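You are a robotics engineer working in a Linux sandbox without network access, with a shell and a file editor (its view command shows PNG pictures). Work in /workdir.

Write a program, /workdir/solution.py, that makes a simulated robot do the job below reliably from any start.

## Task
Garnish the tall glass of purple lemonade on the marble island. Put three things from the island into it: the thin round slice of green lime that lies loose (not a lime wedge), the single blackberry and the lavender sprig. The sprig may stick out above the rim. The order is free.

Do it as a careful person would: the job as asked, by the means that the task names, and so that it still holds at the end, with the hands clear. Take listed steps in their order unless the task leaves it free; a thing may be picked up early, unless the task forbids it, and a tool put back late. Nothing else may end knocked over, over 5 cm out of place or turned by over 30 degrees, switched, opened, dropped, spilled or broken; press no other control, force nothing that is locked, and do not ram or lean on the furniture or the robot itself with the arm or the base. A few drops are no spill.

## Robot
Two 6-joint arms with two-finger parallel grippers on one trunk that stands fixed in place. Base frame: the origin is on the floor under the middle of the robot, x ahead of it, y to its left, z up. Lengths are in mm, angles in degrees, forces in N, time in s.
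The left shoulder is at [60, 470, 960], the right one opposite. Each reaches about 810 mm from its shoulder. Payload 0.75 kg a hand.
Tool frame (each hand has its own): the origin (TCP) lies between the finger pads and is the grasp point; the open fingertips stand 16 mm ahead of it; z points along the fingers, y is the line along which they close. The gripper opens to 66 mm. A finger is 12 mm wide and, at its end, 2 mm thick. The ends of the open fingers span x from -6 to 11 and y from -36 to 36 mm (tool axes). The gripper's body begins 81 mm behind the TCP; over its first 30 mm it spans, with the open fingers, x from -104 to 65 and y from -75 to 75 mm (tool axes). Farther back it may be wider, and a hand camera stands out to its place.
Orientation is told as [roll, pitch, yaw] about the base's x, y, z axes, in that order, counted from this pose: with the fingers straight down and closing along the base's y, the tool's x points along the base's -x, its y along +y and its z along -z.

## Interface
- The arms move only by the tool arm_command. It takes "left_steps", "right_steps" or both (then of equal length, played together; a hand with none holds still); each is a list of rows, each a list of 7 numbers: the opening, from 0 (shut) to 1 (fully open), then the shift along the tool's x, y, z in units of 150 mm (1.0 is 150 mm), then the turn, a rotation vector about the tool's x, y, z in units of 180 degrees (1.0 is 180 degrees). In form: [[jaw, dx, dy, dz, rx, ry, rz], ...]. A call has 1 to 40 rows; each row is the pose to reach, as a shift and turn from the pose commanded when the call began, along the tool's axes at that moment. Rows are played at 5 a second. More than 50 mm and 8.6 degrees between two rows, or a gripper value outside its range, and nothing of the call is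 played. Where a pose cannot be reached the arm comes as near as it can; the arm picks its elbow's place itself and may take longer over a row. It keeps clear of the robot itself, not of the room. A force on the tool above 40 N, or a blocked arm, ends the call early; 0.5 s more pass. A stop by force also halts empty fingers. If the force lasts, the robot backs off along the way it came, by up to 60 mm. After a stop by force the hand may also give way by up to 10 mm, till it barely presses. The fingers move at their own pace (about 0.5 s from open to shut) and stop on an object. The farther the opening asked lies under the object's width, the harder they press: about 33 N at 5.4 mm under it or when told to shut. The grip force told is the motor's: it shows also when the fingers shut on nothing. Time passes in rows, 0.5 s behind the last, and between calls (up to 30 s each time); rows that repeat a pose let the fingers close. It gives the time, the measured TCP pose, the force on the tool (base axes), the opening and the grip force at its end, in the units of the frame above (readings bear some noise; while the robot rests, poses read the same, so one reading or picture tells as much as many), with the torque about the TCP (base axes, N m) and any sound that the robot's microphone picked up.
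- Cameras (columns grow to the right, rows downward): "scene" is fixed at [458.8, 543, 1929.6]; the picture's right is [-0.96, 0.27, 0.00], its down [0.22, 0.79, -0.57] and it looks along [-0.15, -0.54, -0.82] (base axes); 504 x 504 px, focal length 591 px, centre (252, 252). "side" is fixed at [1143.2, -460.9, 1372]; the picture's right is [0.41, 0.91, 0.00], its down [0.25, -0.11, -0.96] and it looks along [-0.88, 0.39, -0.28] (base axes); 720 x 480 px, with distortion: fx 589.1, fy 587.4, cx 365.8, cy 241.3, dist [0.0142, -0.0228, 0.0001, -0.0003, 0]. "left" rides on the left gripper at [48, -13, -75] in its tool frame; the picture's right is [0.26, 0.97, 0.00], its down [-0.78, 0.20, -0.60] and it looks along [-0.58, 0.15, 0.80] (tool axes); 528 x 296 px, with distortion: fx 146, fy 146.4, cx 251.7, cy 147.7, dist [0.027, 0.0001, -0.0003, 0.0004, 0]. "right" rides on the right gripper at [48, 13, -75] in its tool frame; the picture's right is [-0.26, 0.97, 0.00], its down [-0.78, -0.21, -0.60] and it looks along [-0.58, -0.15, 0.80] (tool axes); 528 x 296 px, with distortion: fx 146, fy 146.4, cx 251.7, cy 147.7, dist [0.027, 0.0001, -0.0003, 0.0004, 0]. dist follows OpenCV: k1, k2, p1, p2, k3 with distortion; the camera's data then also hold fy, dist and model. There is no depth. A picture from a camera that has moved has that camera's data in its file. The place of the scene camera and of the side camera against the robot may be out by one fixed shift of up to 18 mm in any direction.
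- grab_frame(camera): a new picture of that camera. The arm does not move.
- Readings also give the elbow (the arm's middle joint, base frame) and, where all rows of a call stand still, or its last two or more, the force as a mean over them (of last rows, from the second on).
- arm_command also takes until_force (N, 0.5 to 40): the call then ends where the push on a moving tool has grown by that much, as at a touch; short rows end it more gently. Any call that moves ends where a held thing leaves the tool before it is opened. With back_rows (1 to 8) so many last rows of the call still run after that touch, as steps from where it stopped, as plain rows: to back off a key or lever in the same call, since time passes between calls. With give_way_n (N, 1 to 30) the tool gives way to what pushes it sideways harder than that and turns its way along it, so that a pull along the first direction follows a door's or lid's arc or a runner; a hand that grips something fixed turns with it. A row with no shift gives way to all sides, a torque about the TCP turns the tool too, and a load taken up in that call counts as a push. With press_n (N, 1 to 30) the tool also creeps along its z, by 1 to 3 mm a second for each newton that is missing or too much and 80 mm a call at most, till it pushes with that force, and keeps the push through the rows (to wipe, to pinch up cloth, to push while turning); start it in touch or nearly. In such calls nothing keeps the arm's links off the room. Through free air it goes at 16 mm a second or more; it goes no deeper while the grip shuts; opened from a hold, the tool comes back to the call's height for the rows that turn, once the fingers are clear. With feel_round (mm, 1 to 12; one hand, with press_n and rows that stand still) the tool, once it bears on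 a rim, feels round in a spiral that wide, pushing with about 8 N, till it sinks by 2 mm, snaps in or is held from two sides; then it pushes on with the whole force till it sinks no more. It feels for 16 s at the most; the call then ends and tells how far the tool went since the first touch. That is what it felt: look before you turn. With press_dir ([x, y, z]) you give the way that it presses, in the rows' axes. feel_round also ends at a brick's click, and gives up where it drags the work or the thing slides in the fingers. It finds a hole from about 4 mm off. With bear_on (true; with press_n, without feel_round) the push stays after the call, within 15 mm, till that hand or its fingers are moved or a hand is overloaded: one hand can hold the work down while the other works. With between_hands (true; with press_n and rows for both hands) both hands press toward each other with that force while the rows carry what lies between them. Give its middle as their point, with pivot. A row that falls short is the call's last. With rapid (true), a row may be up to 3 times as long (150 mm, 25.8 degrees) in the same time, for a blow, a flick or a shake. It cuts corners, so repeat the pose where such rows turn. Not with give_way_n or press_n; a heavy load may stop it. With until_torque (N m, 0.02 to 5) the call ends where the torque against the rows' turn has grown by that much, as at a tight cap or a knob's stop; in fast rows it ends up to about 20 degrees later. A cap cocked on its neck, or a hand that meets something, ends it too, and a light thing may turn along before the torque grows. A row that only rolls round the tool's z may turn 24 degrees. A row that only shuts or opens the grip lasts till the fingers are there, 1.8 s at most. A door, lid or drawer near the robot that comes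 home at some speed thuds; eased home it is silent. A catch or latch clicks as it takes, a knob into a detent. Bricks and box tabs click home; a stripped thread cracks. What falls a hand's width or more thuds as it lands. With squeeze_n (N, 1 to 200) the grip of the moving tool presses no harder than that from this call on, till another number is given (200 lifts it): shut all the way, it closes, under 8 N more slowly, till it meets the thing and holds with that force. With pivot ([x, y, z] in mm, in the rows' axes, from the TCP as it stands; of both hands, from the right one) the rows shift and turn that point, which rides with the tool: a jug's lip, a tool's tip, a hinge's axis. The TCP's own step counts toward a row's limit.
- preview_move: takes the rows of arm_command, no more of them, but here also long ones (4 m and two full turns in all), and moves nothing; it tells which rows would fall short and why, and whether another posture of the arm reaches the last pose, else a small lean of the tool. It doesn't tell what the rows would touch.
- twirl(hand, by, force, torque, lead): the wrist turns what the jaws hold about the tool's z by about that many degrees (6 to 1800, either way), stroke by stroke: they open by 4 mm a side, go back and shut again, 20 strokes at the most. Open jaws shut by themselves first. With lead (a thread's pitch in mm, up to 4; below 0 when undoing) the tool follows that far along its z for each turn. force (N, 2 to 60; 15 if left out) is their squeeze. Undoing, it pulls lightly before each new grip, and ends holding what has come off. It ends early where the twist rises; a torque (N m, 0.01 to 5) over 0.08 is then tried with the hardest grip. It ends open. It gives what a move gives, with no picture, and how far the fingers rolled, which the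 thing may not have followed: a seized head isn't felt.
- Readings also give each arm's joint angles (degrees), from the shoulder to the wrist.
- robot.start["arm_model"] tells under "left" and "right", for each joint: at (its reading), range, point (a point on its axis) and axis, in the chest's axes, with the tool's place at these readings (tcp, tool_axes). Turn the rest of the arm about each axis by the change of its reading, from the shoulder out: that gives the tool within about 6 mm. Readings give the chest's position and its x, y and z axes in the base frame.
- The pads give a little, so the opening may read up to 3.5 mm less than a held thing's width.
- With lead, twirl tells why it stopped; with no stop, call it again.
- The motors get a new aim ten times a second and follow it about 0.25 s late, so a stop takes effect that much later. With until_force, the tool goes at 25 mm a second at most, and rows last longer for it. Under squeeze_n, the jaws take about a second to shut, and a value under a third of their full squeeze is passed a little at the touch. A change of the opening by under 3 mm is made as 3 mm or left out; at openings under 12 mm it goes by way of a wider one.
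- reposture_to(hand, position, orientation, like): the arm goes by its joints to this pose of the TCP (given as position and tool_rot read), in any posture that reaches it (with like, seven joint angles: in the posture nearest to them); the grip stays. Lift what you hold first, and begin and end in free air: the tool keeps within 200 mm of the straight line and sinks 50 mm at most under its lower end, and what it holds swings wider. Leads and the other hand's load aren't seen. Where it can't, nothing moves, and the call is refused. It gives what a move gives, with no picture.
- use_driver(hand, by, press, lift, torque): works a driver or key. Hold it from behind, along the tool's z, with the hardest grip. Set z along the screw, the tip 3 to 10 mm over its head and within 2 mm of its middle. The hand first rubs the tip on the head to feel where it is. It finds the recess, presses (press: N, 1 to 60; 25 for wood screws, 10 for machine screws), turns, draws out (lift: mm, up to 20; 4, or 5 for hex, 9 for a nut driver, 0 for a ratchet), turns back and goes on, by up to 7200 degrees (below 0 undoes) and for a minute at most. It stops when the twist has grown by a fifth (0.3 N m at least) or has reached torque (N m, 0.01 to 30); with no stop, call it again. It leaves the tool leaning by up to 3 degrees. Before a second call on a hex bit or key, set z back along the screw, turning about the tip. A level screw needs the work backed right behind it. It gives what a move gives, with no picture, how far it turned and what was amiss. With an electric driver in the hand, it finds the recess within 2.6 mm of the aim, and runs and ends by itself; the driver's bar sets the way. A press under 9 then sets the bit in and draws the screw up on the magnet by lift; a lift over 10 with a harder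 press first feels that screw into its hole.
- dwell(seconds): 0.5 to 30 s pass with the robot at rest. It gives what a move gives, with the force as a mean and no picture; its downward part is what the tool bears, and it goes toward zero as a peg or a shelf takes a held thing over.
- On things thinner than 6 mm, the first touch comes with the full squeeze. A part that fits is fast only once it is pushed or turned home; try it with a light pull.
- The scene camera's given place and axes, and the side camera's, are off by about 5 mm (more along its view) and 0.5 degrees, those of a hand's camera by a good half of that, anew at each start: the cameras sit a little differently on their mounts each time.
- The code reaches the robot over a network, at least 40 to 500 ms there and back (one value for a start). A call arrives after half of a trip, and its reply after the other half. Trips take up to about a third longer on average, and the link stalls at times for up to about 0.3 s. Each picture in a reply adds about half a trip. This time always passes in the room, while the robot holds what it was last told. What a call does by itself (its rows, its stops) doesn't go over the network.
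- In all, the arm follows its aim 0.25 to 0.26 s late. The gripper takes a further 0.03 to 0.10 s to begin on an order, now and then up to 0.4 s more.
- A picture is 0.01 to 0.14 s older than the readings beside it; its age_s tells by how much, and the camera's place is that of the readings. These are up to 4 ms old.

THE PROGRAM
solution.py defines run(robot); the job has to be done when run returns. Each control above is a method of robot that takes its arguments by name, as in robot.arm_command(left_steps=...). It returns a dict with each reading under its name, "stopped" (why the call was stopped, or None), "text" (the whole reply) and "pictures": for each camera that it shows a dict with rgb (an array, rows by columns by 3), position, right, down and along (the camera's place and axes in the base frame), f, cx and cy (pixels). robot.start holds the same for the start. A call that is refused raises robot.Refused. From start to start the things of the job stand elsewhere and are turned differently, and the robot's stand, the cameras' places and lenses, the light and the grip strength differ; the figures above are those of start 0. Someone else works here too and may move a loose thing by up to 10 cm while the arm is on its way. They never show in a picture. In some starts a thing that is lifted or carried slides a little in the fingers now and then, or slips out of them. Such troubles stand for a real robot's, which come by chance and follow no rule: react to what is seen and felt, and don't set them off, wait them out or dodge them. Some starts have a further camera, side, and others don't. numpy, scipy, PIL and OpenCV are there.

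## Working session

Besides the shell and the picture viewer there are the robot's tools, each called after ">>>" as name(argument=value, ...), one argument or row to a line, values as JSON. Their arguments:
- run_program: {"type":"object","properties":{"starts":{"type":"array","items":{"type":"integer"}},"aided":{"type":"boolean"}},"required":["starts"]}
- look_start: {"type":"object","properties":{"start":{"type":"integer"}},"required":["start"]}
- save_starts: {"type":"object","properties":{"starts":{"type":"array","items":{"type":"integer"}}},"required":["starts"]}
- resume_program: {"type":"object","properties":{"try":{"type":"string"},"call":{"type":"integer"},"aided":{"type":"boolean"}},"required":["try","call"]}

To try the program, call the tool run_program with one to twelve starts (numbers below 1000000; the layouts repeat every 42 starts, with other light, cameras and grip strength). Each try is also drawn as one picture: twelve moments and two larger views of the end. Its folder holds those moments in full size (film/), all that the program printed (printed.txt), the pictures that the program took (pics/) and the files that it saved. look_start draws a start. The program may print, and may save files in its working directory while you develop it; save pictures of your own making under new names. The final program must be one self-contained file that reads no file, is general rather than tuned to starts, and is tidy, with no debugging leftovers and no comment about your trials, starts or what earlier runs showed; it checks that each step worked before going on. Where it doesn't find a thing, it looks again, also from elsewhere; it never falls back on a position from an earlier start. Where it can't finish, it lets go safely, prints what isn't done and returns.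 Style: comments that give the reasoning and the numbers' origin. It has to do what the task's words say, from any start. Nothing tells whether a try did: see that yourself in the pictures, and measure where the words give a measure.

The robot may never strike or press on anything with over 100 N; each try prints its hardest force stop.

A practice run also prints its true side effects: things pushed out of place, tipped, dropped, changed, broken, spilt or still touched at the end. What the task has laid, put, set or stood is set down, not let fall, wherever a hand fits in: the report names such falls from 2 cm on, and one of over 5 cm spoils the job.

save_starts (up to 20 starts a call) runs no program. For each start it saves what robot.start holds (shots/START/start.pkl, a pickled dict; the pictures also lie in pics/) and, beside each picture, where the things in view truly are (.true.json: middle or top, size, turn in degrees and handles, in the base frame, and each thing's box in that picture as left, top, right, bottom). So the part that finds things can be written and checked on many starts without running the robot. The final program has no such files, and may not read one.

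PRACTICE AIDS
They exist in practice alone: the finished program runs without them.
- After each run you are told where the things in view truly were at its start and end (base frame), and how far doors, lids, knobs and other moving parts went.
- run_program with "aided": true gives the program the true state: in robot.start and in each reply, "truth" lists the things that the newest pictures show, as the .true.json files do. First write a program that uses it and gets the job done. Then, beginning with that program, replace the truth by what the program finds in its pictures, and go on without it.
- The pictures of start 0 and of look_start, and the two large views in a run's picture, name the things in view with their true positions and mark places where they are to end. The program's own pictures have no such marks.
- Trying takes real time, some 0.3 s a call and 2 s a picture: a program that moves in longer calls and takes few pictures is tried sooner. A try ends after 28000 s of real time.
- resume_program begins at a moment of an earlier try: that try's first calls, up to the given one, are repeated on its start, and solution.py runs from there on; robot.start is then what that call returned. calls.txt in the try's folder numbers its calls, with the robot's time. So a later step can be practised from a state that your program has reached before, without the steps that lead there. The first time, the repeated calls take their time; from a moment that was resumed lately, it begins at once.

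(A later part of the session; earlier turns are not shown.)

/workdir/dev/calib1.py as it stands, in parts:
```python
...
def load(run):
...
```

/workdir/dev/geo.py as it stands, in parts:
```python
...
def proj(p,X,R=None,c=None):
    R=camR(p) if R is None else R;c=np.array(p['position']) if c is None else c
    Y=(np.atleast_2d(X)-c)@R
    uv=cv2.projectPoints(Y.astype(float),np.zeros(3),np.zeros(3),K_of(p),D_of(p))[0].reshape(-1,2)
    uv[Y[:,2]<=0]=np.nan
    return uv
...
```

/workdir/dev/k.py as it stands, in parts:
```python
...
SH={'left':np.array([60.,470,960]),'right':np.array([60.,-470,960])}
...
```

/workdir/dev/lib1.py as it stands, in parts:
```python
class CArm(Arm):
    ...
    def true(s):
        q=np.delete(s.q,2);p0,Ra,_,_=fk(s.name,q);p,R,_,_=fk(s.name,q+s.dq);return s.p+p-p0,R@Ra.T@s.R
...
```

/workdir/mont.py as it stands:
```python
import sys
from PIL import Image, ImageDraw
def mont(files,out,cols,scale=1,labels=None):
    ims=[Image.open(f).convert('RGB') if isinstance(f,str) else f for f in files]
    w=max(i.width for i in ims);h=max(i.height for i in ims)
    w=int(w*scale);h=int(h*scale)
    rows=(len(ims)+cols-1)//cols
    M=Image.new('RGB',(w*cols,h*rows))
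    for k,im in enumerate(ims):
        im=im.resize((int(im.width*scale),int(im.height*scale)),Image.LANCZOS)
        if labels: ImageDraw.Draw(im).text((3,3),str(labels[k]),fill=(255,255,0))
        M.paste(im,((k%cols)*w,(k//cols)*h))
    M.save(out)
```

```bash
cd /workdir; ls runs/006_start23 runs/006_start23/film; cat runs/007_start23/dbg.txt; cat dev/e4.py; cat runs/006_start23/dbg.txt | cut -c1-330 | head -80
```

```text
runs/006_start23:
calls.txt
dbg.txt
film
film.png
log.pkl
pics
printed.txt
solution.py

runs/006_start23/film:
00_0s.png
01_11s.png
02_24s.png
03_30s.png
04_38s.png
05_49s.png
06_61s.png
07_68s.png
08_76s.png
09_89s.png
10_100s.png
11_104s.png
left go [ 320.  380. 1200.] got [ 316.   380.1 1199. ] err [-4.   0.1 -1. ] rot [0.4 0.5 0.2] F [ -9.6   5.  -13. ] w 66.0 0.1 stop None pics [] t 1.6 2.2
left go [ 380.  200. 1150.] got [ 380.   201.2 1152.1] err [0.  1.2 2.1] rot [ 0.3 -0.2  0.1] F [1.3 0.9 7.8] w 66.0 0.1 stop None pics [] t 3.7 1.6
slow 1 [[0.29, 0.68, 1.04, 1.45, 1.48, 1.52, 1.73], [1.25, 0.87, 0.45, 0.09, -0.32, -0.41, -0.29], [0.11, 0.54, 0.91, 1.32, 1.31, 1.38, 1.43]]
slow 2 [[0.31, 0.47, 0.56, 0.45, 0.73, 0.39, 0.7], [0.27, -0.14, -0.51, -0.78, -0.66, -0.57, -0.55], [-0.2, 0.22, 0.44, 0.14, 0.2, 0.52, 0.7]]
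slow 0 [[0.57, 0.35, 0.28, 0.37], [0.11, 0.24, 0.34, 0.23], [0.62, 0.84, 0.61, 0.68]]
slow 4 [[0.56, 0.89, 0.52, 0.7], [0.18, 0.32, -0.06, -0.29]]
slow 3 [[-0.2, -0.52, -0.44, -0.18], [-0.85, -0.35, -0.75, -0.71]]
fast 1 2 [[0.31, 1.34, -0.08, -0.61, 0.14, -0.04], [0.27, -0.2, -0.03, -0.33, 0.34, -0.13]]
fast 1 4 [[0.52, 1.49, -0.05, -1.16, 0.27, 0.49], [0.63, -0.17, -0.07, -0.85, 0.15, 0.53]]
fast 1 10 [[0.56, 1.4, -0.16, -1.04, 0.47, 0.54], [0.6, 0.06, -0.07, -1.05, 0.22, 0.59]]
ease 1 [[0.49, 1.47, -0.19, -1.02, 0.33, 0.41], [0.5, -0.02, -0.18, -0.83, 0.4, 0.5]]
fast 2 2 [[0.39, -0.1, 1.01, -0.95, -0.1, 0.31], [0.47, -0.01, -0.49, -0.78, -0.0, 0.3]]
fast 2 4 [[0.49, 0.02, 0.16, -0.85, 0.43, 0.47], [0.44, 0.02, -0.75, -0.79, 0.34, 0.21]]
fast 2 10 [[0.22, 0.16, 0.01, -0.22, 0.53, -0.06], [0.36, 0.19, -0.4, -0.77, 0.11, 0.06]]
ease 2 [[0.29, 0.23, -0.04, -0.42, 0.51, 0.01], [0.37, 0.16, -0.68, -0.67, 0.22, 0.03]]
dwell [ 0.32  1.39 -0.29 -0.37  0.1  -0.07]
dwell [ 0.32  1.32 -0.23 -0.37  0.11 -0.06]
dwell [ 0.32  1.27 -0.16 -0.37  0.09 -0.07]
dwell [ 0.33  1.23 -0.12 -0.37  0.09 -0.06]
still [ 0.34  1.22 -0.13 -0.38  0.11 -0.04]
still [ 0.35  1.17 -0.04 -0.39  0.08 -0.03]
still [ 0.36  1.16 -0.05 -0.4   0.1  -0.02]
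repost 116.7 [ 0.32 -0.16  1.06 -0.47 -0.51  0.32] t: 116.7
left_position: [378.9, 219.9, 1174.7]
left_tool_rot: [0.3, -34.6, -40.1]
left_ft_force: [-1
after 1 [[0.18, 1.89, 0.4, -0.12, 0.3, 0.26], [0.05, 0.05, 0.42, 0.15, 0.23, -0.02]]
after 2 [[0.07, 0.22, 0.81, -0.08, 0.26, 0.04], [0.03, 0.25, -0.02, 0.08, 0.17, -0.17]]
after 0 [[0.01, 0.29, 0.08, 0.09, 0.13, -0.2], [-0.3, 0.32, 0.05, -0.09, 0.22, 0.1]]
after 3 [[0.01, 0.35, 0.09, 0.3, 0.17, 0.09], [0.04, 0.34, 0.35, -0.05, 0.01, 0.03]]
def run(robot):
    L=CArm(robot,'left',[ 0.55,0.48,-0.38,-1.87,0.29,-0.53]);Rr=CArm(robot,'right',[-1.78,-0.04,-0.16,3.68,2.37,0.05])
    T=truth(robot.start);keep('start',robot.start)
    g=np.array(T['tall cocktail glass']['centre'])
    L.go([320,380,1200],aim(-20,10));L.go([350,280,1150],aim(-35,15))
    for nm,w in(('blackberry',21),('lime slice',40)):
        X=np.array(T[nm]['centre']);az=np.degrees(np.arctan2(X[1]-470,X[0]-60));R=aim(az,20)
        tip=np.array([X[0],X[1],920 if w<30 else 918]);p=tip-R@[3,0,14]
        L.to(p+[0,0,60],R,jaw=1,fix=1);L.look('h')
        L.to(p+[0,0,15],R,fix=2,step=10);L.look('h')
        r=L.go(L.cp+[0,0,-25],step=3,until_force=4);L.show(r,'touch');L.look('touch')
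        r=L.go(L.cp+[0,0,2],step=3);L.show(r,'up')
        r=L.go(L.cp,jaw=0,hold=8,squeeze_n=4);L.show(r,'shut');L.look('shut')
        r=L.go(L.cp+[0,0,40],step=8);L.show(r,'lift');L.look('lift')
        L.to([X[0]-30,X[1],1130],R)
        az=np.degrees(np.arctan2(g[1]-470,g[0]-60));R=aim(az,35)
        p=np.array([g[0],g[1],1073-10])-R@[3,0,14]
        L.to(p+[0,0,45],R,fix=2);L.look('over');L.look('over','side');L.look('over','scene')
        L.to(p,R,step=6,fix=1);L.look('in');L.look('in','side');L.look('in','scene')
        r=L.go(L.cp,jaw=(L.w+7)/66,hold=3);L.show(r,'open');L.look('open');L.wait(.5);L.wait(1)
        L.to(p+[0,0,45],R,step=10);L.wait(2);L.look('after');L.look('after','side');L.look('after','scene')
        L.to([350,200,1150],aim(-40,25))
    Rr.go([330,-380,1170],aim(25,15))
    X=np.array(T['lavender sprig']['centre']);a=np.radians(T['lavender sprig']['yaw']);u=np.array([np.cos(a),np.sin(a),0]);F=np.c_[u,np.cross([0,0,1],u),[0,0,1]]
    H=X+F@[62,5,-3];d=F@[48,-20,0];az=np.degrees(np.arctan2(d[1],d[0]))
    R=aim(az,12);print('clear',clearance('right',H+[0,0,8],R,obstacles(T)),ik('right',H,R))
    R=aim(az-180,0);print('clear',clearance('right',H+[0,0,8],R,obstacles(T)),ik('right',H,R))
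    p=np.array([H[0],H[1],918])-R@[3,0,16]
    Rr.to([330,-220,1120],aim(-30,0));Rr.to([380,-160,1050],R)
    Rr.to(p+[0,0,50],R,jaw=.6,fix=1);Rr.look('h')
    Rr.to(p+[0,0,15],R,fix=2,step=10);Rr.look('h')
    r=Rr.go(Rr.cp+[0,0,-25],step=3,until_force=4);Rr.show(r,'touch');Rr.look('touch')
    r=Rr.go(Rr.cp+[0,0,2],step=3)
    r=Rr.go(Rr.cp,jaw=0,hold=8,squeeze_n=4);Rr.show(r,'shut');Rr.look('shut');Rr.look('shut','side')
    r=Rr.go(Rr.cp+[0,0,40],step=8);Rr.show(r,'lift');Rr.look('lift');Rr.look('lift','side')
    Rr.to([350,-200,1120],R);Rr.look('lift');Rr.look('lift','side');Rr.look('lift','scene')
    dump()
left go [ 320.  380. 1200.] got [ 316.1  380.5 1199.1] err [-3.9  0.5 -0.9] rot [0.  0.4 0.5] F [ -9.9   5.  -13.2] w 66.0 0.1 stop None pics [] t 1.6 2.0
left go [ 350.  280. 1150.] got [ 348.6  281.  1152.1] err [-1.4  1.   2.1] rot [ 0.3 -0.3  0.3] F [0.  1.8 6. ] w 66.0 0.1 stop None pics [] t 3.1 1.1
left go [412.7 256.4 995.7] got [ 412.   255.5 1002.2] err [-0.7 -0.9  6.5] rot [ 0.5 -0.5 -0.3] F [ 0.9 -2.4  7.3] w 66.0 0.0 stop None pics [] t 5.1 1.5
left go [413.3 257.3 989.1] got [412.4 256.3 994.6] err [-0.9 -1.   5.5] rot [ 0.5 -0.5 -0.1] F [ 0.9 -2.   7.6] w 66.0 0.1 stop None pics [] t 6.2 1.1
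   true  [414.  256.9 993.2] | [('lime', [480.0, 301.0, 919.0], -6.0, 0, [-6.0, 71.0, 82.0]), ('blac', [416.0, 256.0, 927.0], -146.0, 0, [21.0, -0.0, 63.0]), ('lave', [423.0, -181.0, 927.0], 96.0, 160, [-198.0, -371.0, 139.0])] [446.0, 28.0, 994.0] [[427.0, 38.0, 1041.0], [458.0, 34.0, 1038.0], [451.0, 8.0, 1040.0]]
left go [413.1 256.9 950.8] got [413.9 257.5 955.1] err [0.8 0.6 4.3] rot [ 0.4 -0.5 -0.3] F [ 2.6 -2.9  7.9] w 66.0 0.1 stop None pics [] t 7.9 1.4
left go [412.3 256.2 946.4] got [414.2 257.3 950.6] err [1.9 1.1 4.2] rot [ 0.4 -0.5 -0.3] F [ 1.6 -1.1  7.1] w 66.0 0.2 stop None pics [] t 9.0 1.0
   true  [415.4 257.4 949. ] | [('lime', [480.0, 301.0, 919.0], -6.0, 0, [-20.0, 71.0, 40.0]), ('blac', [416.0, 256.0, 927.0], -146.0, 0, [6.0, -1.0, 21.0]), ('lave', [423.0, -181.0, 927.0], 96.0, 160, [-213.0, -371.0, 98.0])] [446.0, 28.0, 994.0] [[427.0, 38.0, 1041.0], [458.0, 34.0, 1038.0], [451.0, 8.0, 1040.0]]
left go [412.3 256.2 921.4] got [414.8 257.3 935.2] err [ 2.5  1.1 13.8] rot [ 0.3 -0.5 -0. ] F [-4.6  2.2 -2.4] w 65.9 0.1 stop stopped in row 8 (left hand): the force on the tool changed by as much as was asked; the commanded pose now lies on the row's line, as far along as the tool got pics [] t 11.2 1.9
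t: 11.2
left_position: [414.8, 257.3, 935.2]
left_tool_rot: [-1.5, -20.6, -28.7]
left_ft_force: [-4.6, 2.2, -2.4]
left_ft_torque: [-0.25, -0.36, 0.01]
left_grip_width: 65.9
left_grasp_force: 0.1
left_
   true touch [415.9 257.2 933.6] | [('lime', [480.0, 301.0, 919.0], -6.0, 0, [-25.0, 71.0, 25.0]), ('blac', [416.0, 256.0, 927.0], -146.0, 0, [2.0, -1.0, 6.0]), ('lave', [423.0, -181.0, 927.0], 96.0, 160, [-217.0, -372.0, 84.0])] [446.0, 28.0, 994.0] [[427.0, 38.0, 1041.0], [458.0, 34.0, 1038.0], [451.0, 8.0, 1040.0]]
left go [414.8 257.3 937.2] got [412.7 258.1 934.9] err [-2.1  0.8 -2.3] rot [0.2 0.7 0.4] F [-1.1  1.2 -4.1] w 66.0 0.1 stop None pics [] t 12.3 0.9
   true up [413.8 258.1 933.3] | [('lime', [480.0, 301.0, 919.0], -6.0, 0, [-28.0, 71.0, 26.0]), ('blac', [416.0, 256.0, 927.0], -146.0, 0, [-1.0, -1.0, 7.0]), ('lave', [423.0, -181.0, 927.0], 96.0, 160, [-217.0, -373.0, 82.0])] [446.0, 28.0, 994.0] [[427.0, 38.0, 1041.0], [458.0, 34.0, 1038.0], [451.0, 8.0, 1040.0]]
left go [414.8 257.3 937.2] got [411.7 258.1 935.3] err [-3.1  0.8 -1.9] rot [0.4 0.9 0.1] F [ 2.7 -1.1 -0.7] w 18.9 2.3 stop None pics [] t 17.8 5.0
   true shut [412.8 258.1 933.7] | [('lime', [480.0, 301.0, 919.0], -6.0, 0, [-29.0, 71.0, 26.0]), ('blac', [415.0, 255.0, 927.0], -146.0, 0, [-1.0, -2.0, 7.0]), ('lave', [423.0, -181.0, 927.0], 96.0, 160, [-220.0, -371.0, 82.0])] [446.0, 28.0, 994.0] [[427.0, 38.0, 1041.0], [458.0, 34.0, 1038.0], [451.0, 8.0, 1040.0]]
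left go [414.8 257.3 977.2] got [410.4 259.1 965.3] err [ -4.4   1.8 -11.9] rot [1.1 1.9 0.2] F [ -0.1   1.3 -10.4] w 18.9 2.3 stop None pics [] t 19.9 2.3
   true lift [411.9 259.6 963.8] | [('lime', [480.0, 301.0, 919.0], -6.0, 0, [-22.0, 70.0, 55.0]), ('blac', [414.0, 256.0, 957.0], -146.0, 1, [-1.0, -2.0, 8.0]), ('lave', [423.0, -181.0, 927.0], 96.0, 160, [-212.0, -374.0, 105.0])] [446.0, 28.0, 994.0] [[427.0, 38.0, 1041.0], [458.0, 34.0, 1038.0], [451.0, 8.0, 1040.0]]
left go [ 383.4  254.5 1131.2] got [ 384.9  253.4 1121.8] err [ 1.5 -1.1 -9.4] rot [1.3 1.8 0. ] F [ -0.4   1.5 -11. ] w 18.9 2.7 stop None pics [] t 21.9 2.3
   true  [ 387.5  254.9 1120.6] | [('lime', [480.0, 301.0, 919.0], -6.0, 0, [9.0, 86.0, 209.0]), ('blac', [390.0, 251.0, 1113.0], -146.0, 1, [-2.0, -2.0, 8.0]), ('lave', [423.0, -181.0, 927.0], 96.0, 160, [-184.0, -356.0, 261.0])] [446.0, 28.0, 994.0] [[427.0, 38.0, 1041.0], [458.0, 34.0, 1038.0], [451.0, 8.0, 1040.0]]
left go [ 441.2   32.7 1124. ] got [ 441.1   36.  1123.7] err [-0.1  3.3 -0.3] rot [0.7 0.5 0.2] F [-17.1  21.  -14.9] w 18.9 2.3 stop None pics [] t 24.2 3.0
left go [ 441.3   29.3 1124.4] got [ 440.7   32.5 1124.5] err [-0.6  3.2  0.1] rot [ 0.7  0.5 -0.1] F [-17.2  20.6 -14.8] w 18.9 2.3 stop None pics [] t 25.4 1.5
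   true  [ 441.9   32.1 1121.6] | [('lime', [480.0, 301.0, 919.0], -6.0, 0, [261.0, 205.0, 68.0]), ('blac', [445.0, 26.0, 1116.0], -165.0, 15, [-2.0, -2.0, 8.0]), ('lave', [423.0, -181.0, 927.0], 96.0, 160, [-13.0, -154.0, 244.0])] [446.0, 28.0, 994.0] [[427.0, 38.0, 1041.0], [451.0, 8.0, 1040.0], [458.0, 34.0, 1038.0]]
left go [ 441.6   33.  1079. ] got [ 442.3   30.2 1069.5] err [ 0.7 -2.8 -9.5] rot [0.7 1.2 0.1] F [ 6.5 -7.7  0.8] w 15.6 8.8 stop None pics [] t 28.5 4.7
left go [ 440.9   35.7 1088.5] got [ 440.9   34.1 1071.9] err [ -0.   -1.6 -16.6] rot [1.9 1.5 0.2] F [-4.1  7.  -9.4] w 14.6 3.9 stop None pics [] t 29.6 2.2
   true  [ 441.7   33.5 1069.1] | [('lime', [480.0, 301.0, 919.0], -6.0, 0, [229.0, 205.0, 33.0]), ('blac', [445.0, 28.0, 1062.0], -168.0, 18, [-1.0, -1.0, 9.0]), ('lave', [423.0, -181.0, 927.0], 96.0, 160, [-49.0, -156.0, 199.0])] [446.0, 28.0, 994.0] [[427.0, 37.0, 1042.0], [449.0, 10.0, 1041.0], [460.0, 34.0, 1034.0]]
left go [ 440.9   35.7 1088.5] got [ 441.5   33.3 1074. ] err [  0.6  -2.4 -14.5] rot [1.4 1.3 0.2] F [ 13.1 -14.4   5.7] w 21.6 0.0 stop None pics [] t 31.4 32.0
   true open [ 442.3   32.7 1071.2] | [('lime', [480.0, 301.0, 919.0], -6.0, 0, [231.0, 206.0, 31.0]), ('blac', [460.0, 35.0, 940.0], 36.0, 93, [63.0, 15.0, 115.0]), ('lave', [423.0, -181.0, 927.0], 96.0, 160, [-45.0, -156.0, 201.0])] [445.0, 27.0, 994.0] [[437.0, 13.0, 1042.0], [459.0, 35.0, 1040.0], [429.0, 28.0, 1024.0]]
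   true dwell [ 442.3   32.8 1071.2] | [('lime', [480.0, 301.0, 919.0], -6.0, 0, [231.0, 206.0, 31.0]), ('blac', [459.0, 38.0, 938.0], 50.0, 106, [67.0, 16.0, 116.0]), ('lave', [423.0, -181.0, 927.0], 96.0, 160, [-45.0, -156.0, 201.0])] [445.0, 27.0, 994.0] [[458.0, 34.0, 1042.0], [435.0, 14.0, 1041.0], [431.0, 33.0, 1027.0]]
   true dwell [ 442.2   32.9 1071.3] | [('lime', [480.0, 301.0, 919.0], -6.0, 0, [231.0, 206.0, 32.0]), ('blac', [459.0, 38.0, 938.0], 50.0, 106, [67.0, 16.0, 116.0]), ('lave', [423.0, -181.0, 927.0], 96.0, 160, [-45.0, -156.0, 202.0])] [445.0, 27.0, 994.0] [[437.0, 15.0, 1041.0], [459.0, 33.0, 1041.0], [435.0, 34.0, 1027.0]]
left go [ 441.2   32.7 1124. ] got [ 440.2   34.5 1123.1] err [-1.   1.8 -0.9] rot [0.5 0.3 0.2] F [-17.4  20.  -14.4] w 21.6 0.0 stop None pics [] t 35.6 20.0
   true  [ 441.4   34.  1120.3] | [('lime', [480.0, 301.0, 919.0], -6.0, 0, [258.0, 205.0, 67.0]), ('blac', [459.0, 38.0, 938.0], 50.0, 106, [96.0, 16.0, 155.0]), ('lave', [423.0, -181.0, 927.0], 96.0, 160, [-14.0, -156.0, 244.0])] [445.0, 27.0, 994.0] [[437.0, 36.0, 1038.0], [433.0, 12.0, 1040.0], [465.0, 26.0, 1042.0]]
   true dwell [ 441.4   33.7 1120.6] | [('lime', [480.0, 301.0, 919.0], -6.0, 0, [259.0, 205.0, 67.0]), ('blac', [459.0, 38.0, 938.0], 50.0, 106, [96.0, 16.0, 155.0]), ('lave', [423.0, -181.0, 927.0], 96.0, 160, [-13.0, -156.0, 244.0])] [445.0, 27.0, 994.0] [[437.0, 36.0, 1039.0], [433.0, 12.0, 1041.0], [465.0, 25.0, 1042.0]]
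left go [ 347.2  199.1 1151.2] got [ 349.1  193.9 1145.3] err [ 1.9 -5.2 -5.9] rot [ 0.8  0.8 -0.2] F [ 10.8 -12.1   7.3] w 21.6 0.2 stop None pics [] t 40.6 1.8
   true  [ 351.9  194.7 1144.1] | [('lime', [480.0, 301.0, 919.0], -6.0, 0, [64.0, 164.0, 218.0]), ('lave', [423.0, -181.0, 927.0], 96.0, 160, [-184.0, -241.0, 318.0])] [445.0, 27.0, 994.0] [[437.0, 36.0, 1039.0], [433.0, 12.0, 1041.0], [465.0, 25.0, 1042.0]]
left go [476.8 301.1 994. ] got [474.5 299.  999.2] err [-2.3 -2.1  5.2] rot [-0.2 -0.1 -0.1] F [ 2.1 -2.7  6.4] w 66.0 0.0 stop None pics [] t 43.0 1.7
left go [479.2 303.2 988.8] got [477.1 302.1 995.3] err [-2.1 -1.1  6.5] rot [-0.1 -0.1 -0.1] F [ 1.7 -2.8  7.9] w 66.0 0.1 stop None pics [] t 44.1 0.8
   true  [478.4 302.7 993.5] | [('lime', [480.0, 301.0, 919.0], -6.0, 0, [24.0, -1.0, 71.0]), ('lave', [423.0, -181.0, 927.0], 96.0, 160, [-99.0, -469.0, 108.0])] [445.0, 27.0, 994.0] [[437.0, 36.0, 1039.0], [465.0, 25.0, 1042.0], [433.0, 12.0, 1041.0]]
left go [477.2 301.6 949.1] got [476.4 302.3 956. ] err [-0.8  0.7  6.9] rot [-0.2 -0.1 -0.2] F [ 3.5 -0.8  7.7] w 66.0 0.0 stop None pics [] t 45.7 1.1
left go [477.9 300.8 942.1] got [477.5 301.5 948.6] err [-0.4  0.7  6.5] rot [-0.2 -0.1 -0.2] F [ 3.3 -1.5  7.3] w 66.0 0.0 stop None pics [] t 46.9 0.9
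   true  [478.5 301.6 946.7] | [('lime', [480.0, 301.0, 919.0], -6.0, 0, [8.0, 0.0, 27.0]), ('lave', [423.0, -181.0, 927.0], 96.0, 160, [-115.0, -468.0, 64.0])] [445.0, 27.0, 994.0] [[437.0, 36.0, 1039.0]]
left go [477.9 300.8 917.1] got [476.5 301.6 934.5] err [-1.4  0.8 17.4] rot [-0.2  0.2  0.1] F [-5.5  2.2 -5. ] w 66.0 0.0 stop stopped in row 8 (left hand): the force on the tool changed by as much as was asked; the commanded pose now lies on the row's line, as far along as the tool got pics [] t 49.1 1.6
t: 49.1
left_position: [476.5, 301.6, 934.5]
left_tool_rot: [-2.3, -20.2, -19.3]
left_ft_force: [-5.5, 2.2, -5.0]
left_ft_torque: [-0.23, -0.34, 0.01]
left_grip_width: 66.0
left_grasp_force: 0.0
left_
   true touch [477.4 301.6 932.5] | [('lime', [480.0, 301.0, 919.0], -6.0, 0, [2.0, 1.0, 14.0]), ('lave', [423.0, -181.0, 927.0], 96.0, 160, [-119.0, -468.0, 51.0])] [445.0, 27.0, 994.0] [[437.0, 36.0, 1039.0]]
left go [476.5 301.6 936.5] got [474.6 302.5 934.6] err [-1.9  0.9 -1.9] rot [0.3 0.6 0.3] F [-7.1  2.5 -4.2] w 66.0 0.1 stop None pics [] t 50.1 1.0
   true up [475.5 302.6 932.7] | [('lime', [480.0, 301.0, 919.0], -6.0, 0, [0.0, 0.0, 14.0]), ('lave', [423.0, -181.0, 927.0], 96.0, 160, [-119.0, -469.0, 49.0])] [445.0, 27.0, 994.0] [[437.0, 36.0, 1039.0]]
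left go [476.5 301.6 936.5] got [474.  302.3 935.3] err [-2.5  0.7 -1.2] rot [0.5 0.9 0.1] F [-2.5  1.8  0.2] w 37.7 3.6 stop None pics [] t 54.3 3.6
   true shut [474.9 302.4 933.4] | [('lime', [480.0, 299.0, 919.0], -6.0, 0, [-1.0, -1.0, 16.0]), ('lave', [423.0, -181.0, 927.0], 96.0, 160, [-122.0, -468.0, 49.0])] [445.0, 27.0, 994.0] [[437.0, 36.0, 1039.0]]
left go [476.5 301.6 976.5] got [473.8 302.2 962.5] err [ -2.7   0.6 -14. ] rot [0.9 2.2 0. ] F [ -0.5   1.4 -10.6] w 37.7 3.4 stop None pics [] t 56.3 2.1
   true lift [475.  302.7 960.6] | [('lime', [479.0, 300.0, 946.0], -5.0, 1, [-0.0, -1.0, 15.0]), ('lave', [423.0, -181.0, 927.0], 96.0, 160, [-113.0, -469.0, 72.0])] [445.0, 27.0, 994.0] [[437.0, 36.0, 1039.0], [465.0, 25.0, 1042.0]]
left go [ 447.8  299.4 1131.5] got [ 451.5  298.5 1117.9] err [  3.7  -0.9 -13.6] rot [0.8 2.4 0.1] F [ -0.6   1.1 -10.7] w 37.7 3.8 stop None pics [] t 58.3 1.9
   true  [ 453.6  300.1 1116.3] | [('lime', [458.0, 296.0, 1102.0], -6.0, 1, [-1.0, -2.0, 15.0]), ('lave', [423.0, -181.0, 927.0], 96.0, 160, [-86.0, -458.0, 227.0])] [445.0, 27.0, 994.0] [[437.0, 36.0, 1039.0], [465.0, 25.0, 1042.0], [433.0, 12.0, 1041.0]]
left go [ 441.2   32.7 1124. ] got [ 440.6   34.2 1122.6] err [-0.6  1.5 -1.4] rot [0.9 0.6 0.4] F [-16.4  19.  -12.9] w 37.5 3.1 stop None pics [] t 60.9 2.6
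left go [ 441.8   31.1 1125.4] got [ 441.1   31.5 1124.7] err [-0.7  0.4 -0.7] rot [0.7 0.3 0.1] F [-17.6  21.4 -13.9] w 37.5 3.0 stop None pics [] t 62.0 1.5
left go [ 441.9   32.3 1124.8] got [ 441.2   31.4 1124.8] err [-0.7 -0.9  0. ] rot [0.7 0.3 0.1] F [-11.1  13.4  -8.6] w 37.5 3.1 stop None pics [] t 63.2 1.2
   true  [ 442.4   31.  1122. ] | [('lime', [449.0, 22.0, 1109.0], -27.0, 15, [-2.0, -1.0, 17.0]), ('lave', [423.0, -181.0, 927.0], 96.0, 160, [-12.0, -155.0, 243.0])] [445.0, 27.0, 994.0] [[433.0, 12.0, 1041.0], [437.0, 36.0, 1039.0], [465.0, 25.0, 1042.0]]
left go [ 441.6   33.  1079. ] got [ 443.5   29.6 1077.5] err [ 1.9 -3.4 -1.5] rot [ 0.6  0.3 -0.1] F [ 16.4 -18.1  14.2] w 37.3 2.6 stop None pics [] t 65.8 3.1
left go [ 439.7   36.3 1080.5] got [ 441.6   32.4 1077.2] err [ 1.9 -3.9 -3.3] rot [0.8 0.4 0. ] F [ 13.3 -15.4  11.6] w 36.0 1.9 stop None pics [] t 67.4 3.0
   true  [ 442.4   31.7 1074.4] | [('lime', [448.0, 23.0, 1061.0], -27.0, 15, [-1.0, -2.0, 17.0]), ('lave', [423.0, -181.0, 927.0], 96.0, 160, [-39.0, -155.0, 204.0])] [443.0, 29.0, 995.0] [[434.0, 39.0, 1039.0], [462.0, 28.0, 1043.0], [431.0, 13.0, 1041.0]]
left go [ 439.7   36.3 1080.5] got [ 441.2   33.2 1079.8] err [ 1.5 -3.1 -0.7] rot [0.6 0.2 0. ] F [ 5.5 -5.9  4.6] w 43.0 0.1 stop None pics [] t 69.2 2.6
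   true open [ 442.    32.5 1077. ] | [('lime', [453.0, 26.0, 1051.0], -31.0, 6, [5.0, 4.0, 28.0]), ('lave', [423.0, -181.0, 927.0], 96.0, 160, [-38.0, -156.0, 207.0])] [443.0, 30.0, 995.0] [[430.0, 15.0, 1038.0]]
   true dwell [ 441.9   32.6 1077. ] | [('lime', [453.0, 26.0, 1051.0], -31.0, 6, [5.0, 4.0, 28.0]), ('lave', [423.0, -181.0, 927.0], 96.0, 160, [-38.0, -156.0, 207.0])] [443.0, 30.0, 995.0] [[430.0, 15.0, 1038.0]]
   true dwell [ 441.8   32.7 1077.1] | [('lime', [453.0, 26.0, 1051.0], -31.0, 6, [4.0, 4.0, 29.0]), ('lave', [423.0, -181.0, 927.0], 96.0, 160, [-38.0, -156.0, 207.0])] [443.0, 30.0, 995.0] [[430.0, 15.0, 1038.0]]
left go [ 441.2   32.7 1124. ] got [ 441.    33.3 1123.5] err [-0.2  0.6 -0.5] rot [0.6 0.  0.1] F [-16.4  20.1 -14.5] w 43.0 0.0 stop None pics [] t 73.7 29.8
   true  [ 442.1   32.8 1120.7] | [('lime', [456.0, 33.0, 1050.0], -29.0, 6, [33.0, 10.0, 63.0]), ('lave', [423.0, -181.0, 927.0], 96.0, 160, [-13.0, -157.0, 243.0])] [445.0, 28.0, 994.0] [[432.0, 15.0, 1040.0]]
   true dwell [ 442.1   32.5 1121.2] | [('lime', [458.0, 29.0, 1048.0], -45.0, 7, [31.0, 9.0, 68.0]), ('lave', [423.0, -181.0, 927.0], 96.0, 160, [-12.0, -156.0, 243.0])] [445.0, 28.0, 994.0] [[428.0, 18.0, 1041.0]]
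left go [ 347.2  199.1 1151.2] got [ 349.8  191.5 1147.1] err [ 2.6 -7.6 -4.1] rot [ 1.   0.7 -0.5] F [ 11.3 -12.3   8.3] w 43.0 0.1 stop None pics [] t 78.6 43.4
```

View /workdir/start0/pics/000_scene.png

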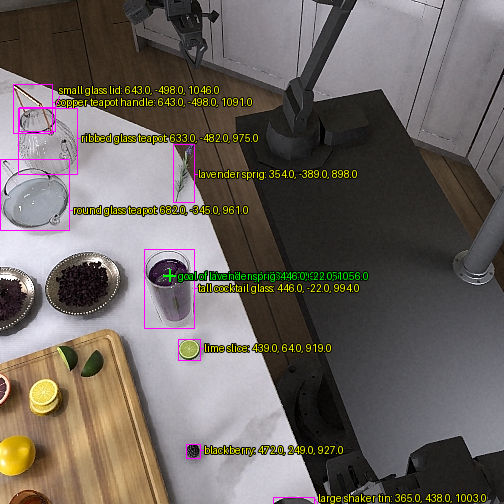

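View /workdir/start0/pics/000_side.png

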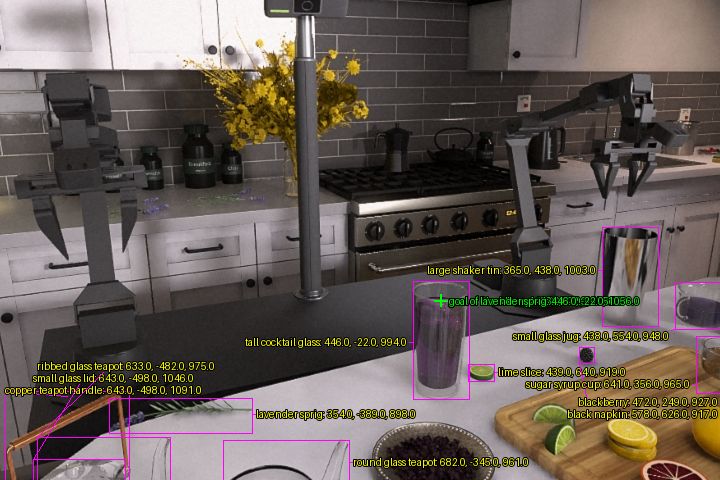

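```bash
cd /workdir/dev; cat > v1.py <<'E'
from geo import *
L=pickle.load(open('../runs/006_start23/log.pkl','rb'))
print([(i,e['tag'],list(e['r']['pictures'])[0]) for i,e in enumerate(L)])
ims=[];lab=[]
for i,e in enumerate(L[1:],1):
    c=list(e['r']['pictures'])[0]
    if c in('left','right') and (e['tag'] in('over','lift') or (e['tag']=='h' and c=='right')):
        ims.append(Image.fromarray(e['r']['pictures'][c]['rgb']));lab.append(f"{i} {e['tag']} {e['w']}")
mont(ims[:8],'../m1.png',2,1.4,lab)
E
python v1.py
```

```text
[(0, 'start', 'scene'), (1, 'h', 'left'), (2, 'h', 'left'), (3, 'touch', 'left'), (4, 'shut', 'left'), (5, 'lift', 'left'), (6, 'over', 'left'), (7, 'over', 'side'), (8, 'over', 'scene'), (9, 'in', 'left'), (10, 'in', 'side'), (11, 'in', 'scene'), (12, 'open', 'left'), (13, 'after', 'left'), (14, 'after', 'side'), (15, 'after', 'scene'), (16, 'h', 'left'), (17, 'h', 'left'), (18, 'touch', 'left'), (19, 'shut', 'left'), (20, 'lift', 'left'), (21, 'over', 'left'), (22, 'over', 'side'), (23, 'over', 'scene'), (24, 'in', 'left'), (25, 'in', 'side'), (26, 'in', 'scene'), (27, 'open', 'left'), (28, 'after', 'left'), (29, 'after', 'side'), (30, 'after', 'scene'), (31, 'h', 'right'), (32, 'h', 'right'), (33, 'touch', 'right'), (34, 'shut', 'right'), (35, 'shut', 'side'), (36, 'lift', 'right'), (37, 'lift', 'side'), (38, 'lift', 'right'), (39, 'lift', 'side'), (40, 'lift', 'scene')]
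```

View /workdir/m1.png

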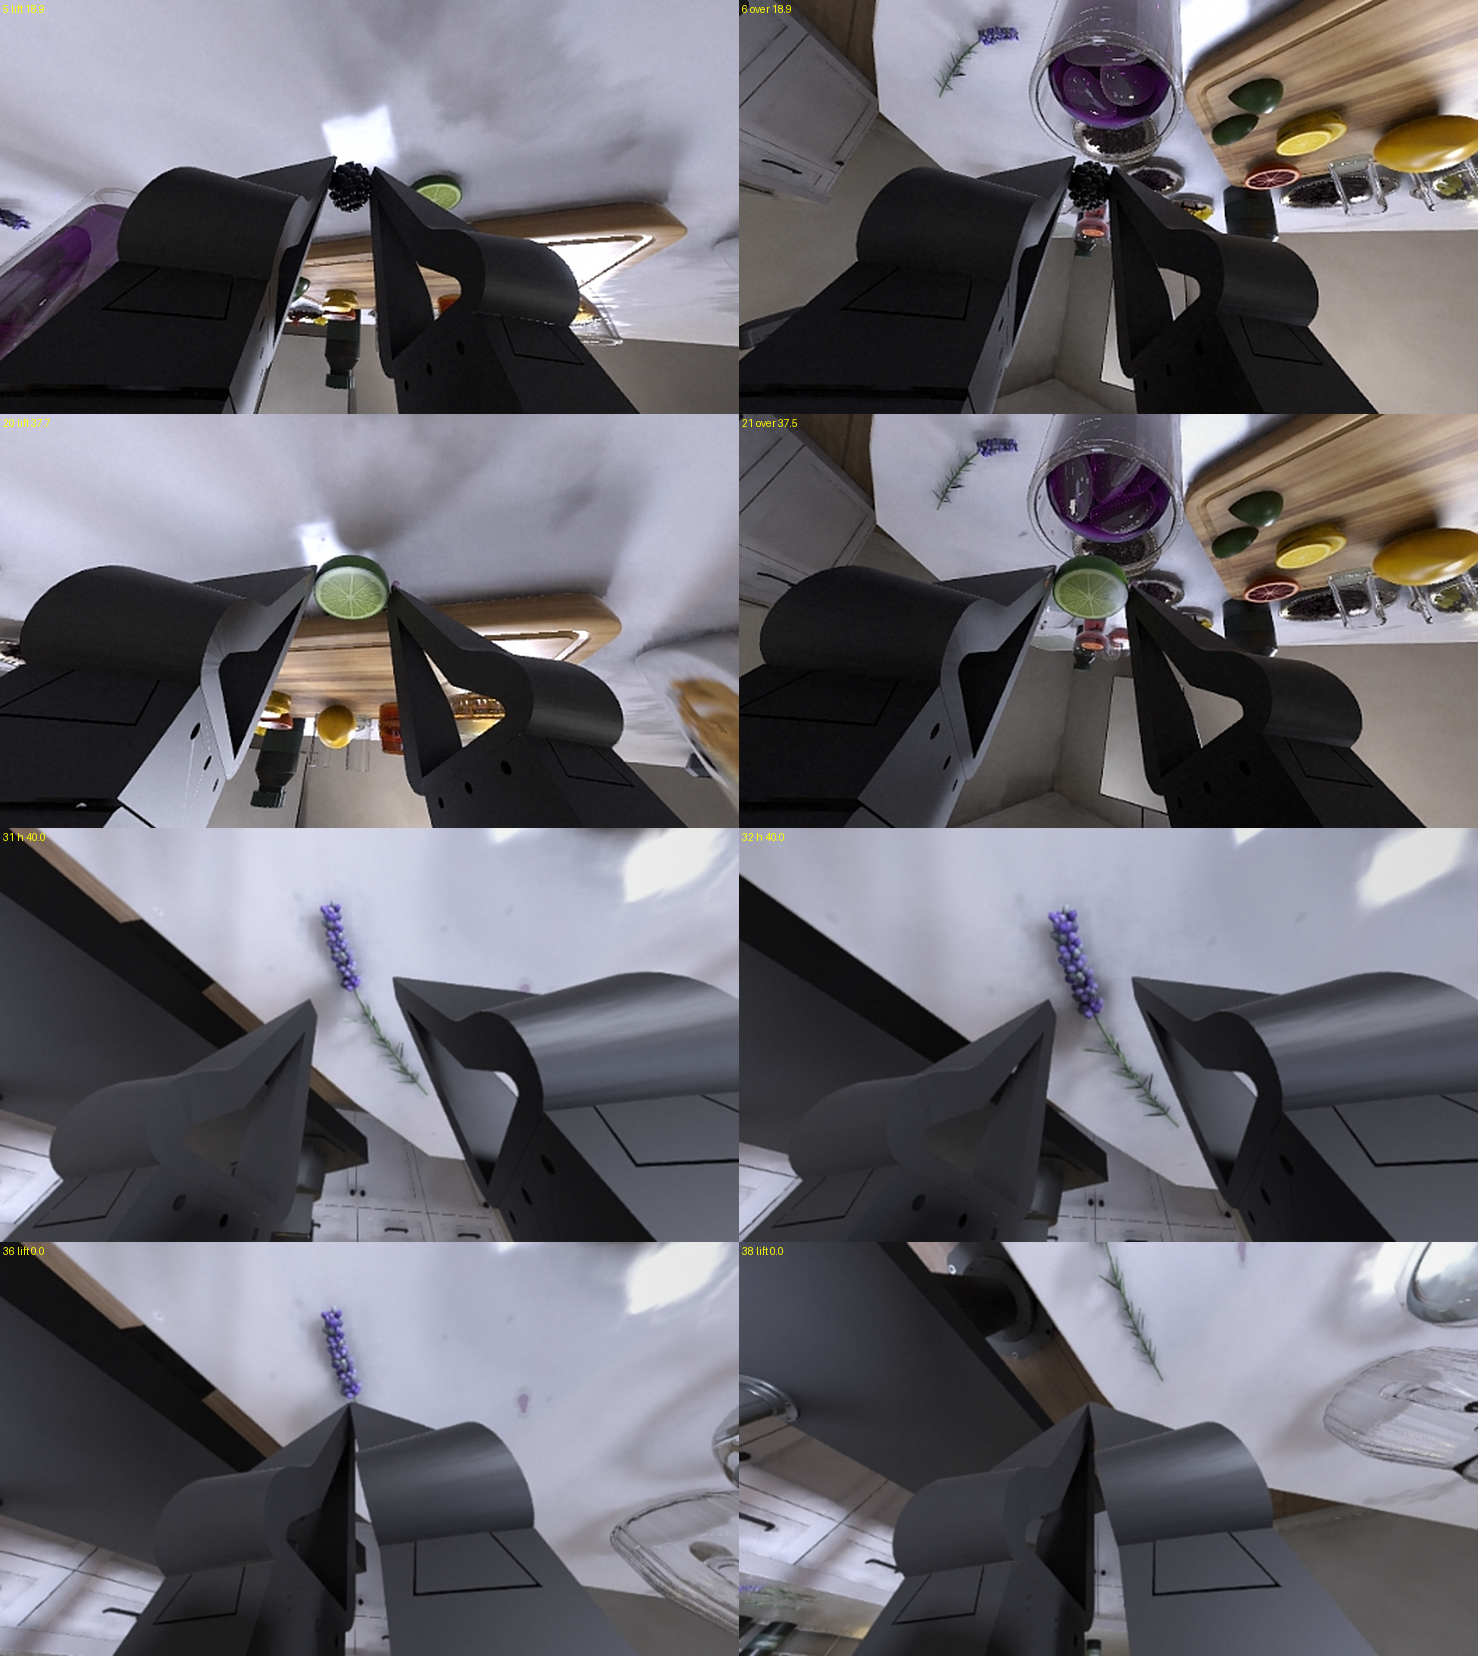

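```bash
cd /workdir/dev; cat > lay.py <<'E'
from k import *
import json,glob,os
np.set_printoptions(precision=0,suppress=True,linewidth=170)
def T_of(s):
    T={}
    for f in glob.glob(f'../shots/{s}/pics/*.true.json'):
        j=json.load(open(f));j=j if isinstance(j,list) else j.get('things',j)
        for t in j: T.setdefault(t['name'],t)
    return T
STARTS=[s for s in range(42) if os.path.exists(f'../shots/{s}/start.pkl')]
if __name__=='__main__':
    T=T_of(1);g=np.array(T['tall cocktail glass']['centre'])
    for k,t in T.items():
        d=np.array(t['centre'])-g
        if abs(d[1])<700 and -200<d[0]<330: print(k,d[:2],t['size'],t['foot_top_z'],t.get('yaw'))
    for s in STARTS:
        T=T_of(s);g=np.array(T['tall cocktail glass']['centre']);o=[]
        for nm in('blackberry','lime slice'):
            X=np.array(T[nm]['centre']);o.append((X-g)[:2].astype(int).tolist());o.append(int(np.hypot(*(X-SH['left'])[:2])))
        t=T['lavender sprig'];X=np.array(t['centre']);a=np.radians(t['yaw']);u=np.array([np.cos(a),np.sin(a),0]);F=np.c_[u,np.cross([0,0,1],u),[0,0,1]]
        H=X+F@[62,5,-3];d=H-SH['right'];az=np.degrees(np.arctan2(d[1],d[0]))
        print(s,g[:2],*o,'| head',(H-g)[:2],'r',int(np.hypot(*d[:2])),'rel yaw',int((t['yaw']-21-az+180)%360-180),t['size'],t['foot_top_z'],t['tilt'])
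E
python lay.py
```

```text
lime slice [ 21. 238.] [40.0, 39.0, 8.0] [915.0, 923.0] -56.0
tall cocktail glass [0. 0.] [80.0, 80.0, 158.0] [915.0, 1073.0] 90.0
blackberry [ 25. 101.] [21.0, 21.0, 24.0] [915.0, 939.0] 52.0
lavender sprig [ -20. -204.] [205.0, 33.0, 39.0] [902.0, 952.0] 105.0
large shaker tin [-81. 460.] [93.0, 93.0, 175.0] [915.0, 1090.0] 90.0
small glass jug [ -8. 576.] [120.0, 92.0, 67.0] [915.0, 982.0] 90.0Traceback (most recent call last):
  File "/workdir/dev/lay.py", line 15, in <module>
    if abs(d[1])<700 and -200<d[0]<330: print(k,d[:2],t['size'],t['foot_top_z'],t.get('yaw'))
                                                      ~^^^^^^^^
KeyError: 'size'
```

```bash
cd /workdir/dev; sed -i "s/print(k,d\[:2\],t\['size'\],t\['foot_top_z'\]/print(k,d[:2],t.get('size'),t.get('foot_top_z')/" lay.py; python lay.py
```

```text
lime slice [ 21. 238.] [40.0, 39.0, 8.0] [915.0, 923.0] -56.0
tall cocktail glass [0. 0.] [80.0, 80.0, 158.0] [915.0, 1073.0] 90.0
blackberry [ 25. 101.] [21.0, 21.0, 24.0] [915.0, 939.0] 52.0
lavender sprig [ -20. -204.] [205.0, 33.0, 39.0] [902.0, 952.0] 105.0
large shaker tin [-81. 460.] [93.0, 93.0, 175.0] [915.0, 1090.0] 90.0
small glass jug [ -8. 576.] [120.0, 92.0, 67.0] [915.0, 982.0] 90.0
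copper teapot handle [ 197. -476.] None None None
small shaker tin [150. 535.] [86.0, 86.0, 124.0] [915.0, 1039.0] 90.0
small glass lid [ 197. -476.] [76.0, 76.0, 30.0] [1031.0, 1061.0] 90.0
ribbed glass teapot [ 187. -460.] [155.0, 118.0, 120.0] [915.0, 1035.0] 123.0
sugar syrup cup [195. 378.] [87.0, 87.0, 56.0] [937.0, 993.0] 90.0
black napkin [132. 648.] None None None
wide glass lid [163. 638.] [96.0, 96.0, 36.0] [917.0, 954.0] 90.0
long bar spoon [161. 695.] [298.0, 27.0, 14.0] [914.0, 929.0] -175.0
0 [446. -22.] [26, 271] 467 [-7, 86] 555 | head [-112. -426.] r 275 rel yaw -138 [205.0, 33.0, 39.0] [868.0, 928.0] 33
1 [446.  28.] [25, 101] 534 [21, 238] 455 | head [ -41. -145.] r 493 rel yaw 38 [205.0, 33.0, 39.0] [902.0, 952.0] 160
2 [446.  28.] [-6, 78] 526 [16, 252] 444 | head [  16. -199.] r 501 rel yaw 18 [205.0, 33.0, 39.0] [902.0, 952.0] 160
3 [496.  78.] [-65, 132] 453 [-85, 46] 492 | head [ -15. -465.] r 428 rel yaw -99 [205.0, 33.0, 39.0] [902.0, 952.0] 160
4 [446.  28.] [-43, 147] 452 [4, 239] 439 | head [ -61. -373.] r 348 rel yaw -133 [205.0, 33.0, 39.0] [902.0, 952.0] 160
5 [396.  28.] [7, 305] 369 [-78, 121] 411 | head [ -88. -384.] r 273 rel yaw -134 [205.0, 33.0, 39.0] [902.0, 952.0] 160
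6 [446.  78.] [-65, 98] 435 [-50, 254] 363 | head [  12. -344.] r 447 rel yaw -84 [205.0, 33.0, 39.0] [902.0, 952.0] 160
7 [446.  28.] [-16, 312] 392 [-81, 81] 472 | head [  12. -331.] r 431 rel yaw -62 [205.0, 33.0, 39.0] [886.0, 947.0] 117
8 [446.  28.] [14, 207] 463 [-20, 90] 507 | head [ -20. -471.] r 366 rel yaw -102 [205.0, 33.0, 39.0] [902.0, 952.0] 160
9 [446. -22.] [7, 328] 425 [22, 244] 477 | head [ -81. -192.] r 398 rel yaw 131 [205.0, 33.0, 39.0] [902.0, 952.0] 160
10 [546.  28.] [14, 268] 529 [-18, 130] 562 | head [  -8. -436.] r 481 rel yaw -90 [205.0, 33.0, 39.0] [902.0, 952.0] 160
11 [496. -22.] [-68, 243] 444 [22, 196] 545 | head [  48. -172.] r 557 rel yaw 53 [205.0, 33.0, 39.0] [902.0, 952.0] 160
13 [496. -22.] [-80, 262] 423 [-18, 266] 475 | head [  20. -372.] r 462 rel yaw -56 [205.0, 33.0, 39.0] [902.0, 952.0] 159
14 [496. -22.] [-24, 235] 485 [-50, 101] 549 | head [   8. -365.] r 451 rel yaw -90 [205.0, 33.0, 39.0] [902.0, 952.0] 160
15 [446.  28.] [-15, 194] 446 [-73, 91] 470 | head [-100. -329.] r 331 rel yaw -132 [205.0, 33.0, 39.0] [902.0, 952.0] 160
16 [446.  28.] [-75, 186] 402 [1, 110] 509 | head [ -16. -205.] r 471 rel yaw 72 [205.0, 33.0, 39.0] [902.0, 952.0] 160
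17 [396. -22.] [17, 292] 405 [-11, 240] 411 | head [   1. -143.] r 454 rel yaw 20 [205.0, 33.0, 39.0] [902.0, 952.0] 160
18 [396.  78.] [-18, 231] 356 [-72, 102] 392 | head [  68. -164.] r 557 rel yaw 15 [205.0, 33.0, 39.0] [902.0, 952.0] 160
19 [396. -22.] [-68, 62] 506 [-83, 126] 444 | head [   8. -159.] r 448 rel yaw 8 [205.0, 33.0, 39.0] [902.0, 952.0] 160
20 [496.  78.] [-54, 159] 447 [-10, 248] 449 | head [ -63. -239.] r 484 rel yaw 117 [205.0, 33.0, 39.0] [902.0, 952.0] 160
21 [496.  28.] [-76, 90] 503 [6, 86] 567 | head [ -12. -141.] r 554 rel yaw 47 [205.0, 33.0, 39.0] [902.0, 952.0] 160
22 [496. -22.] [-35, 72] 580 [-85, 53] 562 | head [  49. -120.] r 585 rel yaw 9 [205.0, 33.0, 39.0] [902.0, 952.0] 160
23 [446.  28.] [-30, 228] 415 [34, 273] 452 | head [ -34. -148.] r 496 rel yaw 30 [205.0, 33.0, 39.0] [902.0, 952.0] 160
24 [396.  78.] [-52, 261] 312 [2, 269] 359 | head [ -16. -212.] r 463 rel yaw 56 [205.0, 33.0, 39.0] [902.0, 952.0] 160
25 [496. -22.] [-25, 123] 552 [24, 196] 547 | head [  49. -190.] r 549 rel yaw 0 [205.0, 33.0, 39.0] [902.0, 952.0] 160
26 [446.  28.] [1, 293] 414 [13, 82] 537 | head [ -87. -319.] r 348 rel yaw -166 [205.0, 33.0, 39.0] [902.0, 952.0] 160
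27 [396.  78.] [11, 259] 371 [-15, 101] 433 | head [  63. -177.] r 545 rel yaw 23 [205.0, 33.0, 39.0] [902.0, 952.0] 160
28 [446.  78.] [1, 274] 404 [-39, 95] 456 | head [ -61. -346.] r 383 rel yaw -162 [205.0, 33.0, 39.0] [902.0, 952.0] 160
29 [496.  28.] [0, 284] 463 [-84, 77] 507 | head [ -77. -405.] r 370 rel yaw -118 [205.0, 33.0, 39.0] [902.0, 952.0] 160
30 [446. -22.] [-6, 299] 426 [-24, 114] 523 | head [ -77. -276.] r 353 rel yaw 164 [205.0, 33.0, 39.0] [902.0, 952.0] 160
31 [446.  78.] [31, 303] 426 [6, 192] 440 | head [-55. -67.] r 584 rel yaw 68 [205.0, 33.0, 39.0] [902.0, 952.0] 160
32 [446.  28.] [-83, 248] 359 [19, 254] 446 | head [  10. -353.] r 421 rel yaw -129 [205.0, 33.0, 39.0] [902.0, 952.0] 160
33 [396.  28.] [17, 300] 380 [-69, 148] 397 | head [ -15. -214.] r 428 rel yaw 32 [205.0, 33.0, 39.0] [902.0, 952.0] 160
34 [446. -22.] [-77, 300] 363 [-82, 184] 432 | head [ -29. -420.] r 357 rel yaw -104 [205.0, 33.0, 39.0] [902.0, 952.0] 160
35 [446.  78.] [-18, 157] 436 [-81, 98] 423 | head [ -20. -173.] r 523 rel yaw 68 [205.0, 33.0, 39.0] [902.0, 952.0] 160
36 [396.  78.] [-21, 84] 440 [-71, 108] 388 | head [   0. -443.] r 352 rel yaw -91 [205.0, 33.0, 39.0] [902.0, 952.0] 160
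37 [396.  78.] [-29, 79] 438 [-49, 143] 379 | head [  56. -188.] r 532 rel yaw 36 [205.0, 33.0, 39.0] [902.0, 952.0] 160
38 [496.  78.] [-81, 217] 395 [22, 269] 474 | head [ -48. -226.] r 504 rel yaw 80 [205.0, 33.0, 39.0] [902.0, 952.0] 160
39 [446.  78.] [-15, 190] 422 [33, 116] 501 | head [ -34. -470.] r 360 rel yaw -131 [205.0, 33.0, 39.0] [902.0, 952.0] 160
```

```bash
cd /workdir/dev; cat > v1.py <<'E'
from geo import *
from lay import T_of
ims=[];lab=[]
for s in (0,7,5):
    st=pickle.load(open(f'../shots/{s}/start.pkl','rb'));T=T_of(s);X=np.array(T['lavender sprig']['centre']);print(T['lavender sprig'])
    for c in('scene','side','right'):
        p=st['pictures'][c];u=proj(p,X)[0]
        if not np.isfinite(u).all(): u=np.array([250,100])
        r=70 if c!='side' else 110
        ims.append(Image.fromarray(p['rgb']).crop((int(u[0]-r),int(u[1]-r),int(u[0]+r),int(u[1]+r))).resize((420,420),Image.BICUBIC));lab.append(f'{s} {c}')
mont(ims,'../m1.png',3,1,lab)
E
python v1.py
```

```text
{'name': 'lavender sprig', 'centre': [354.0, -389.0, 898.0], 'size': [205.0, 33.0, 39.0], 'yaw': -113.0, 'tilt': 33, 'foot_top_z': [868.0, 928.0], 'box': [109, 398, 252, 433]}
{'name': 'lavender sprig', 'centre': [398.0, -288.0, 917.0], 'size': [205.0, 33.0, 39.0], 'yaw': -19.0, 'tilt': 117, 'foot_top_z': [886.0, 947.0], 'box': [102, 322, 219, 350]}
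{'name': 'lavender sprig', 'centre': [302.0, -294.0, 927.0], 'size': [205.0, 33.0, 39.0], 'yaw': -89.0, 'tilt': 160, 'foot_top_z': [902.0, 952.0], 'box': [166, 312, 243, 340]}
```

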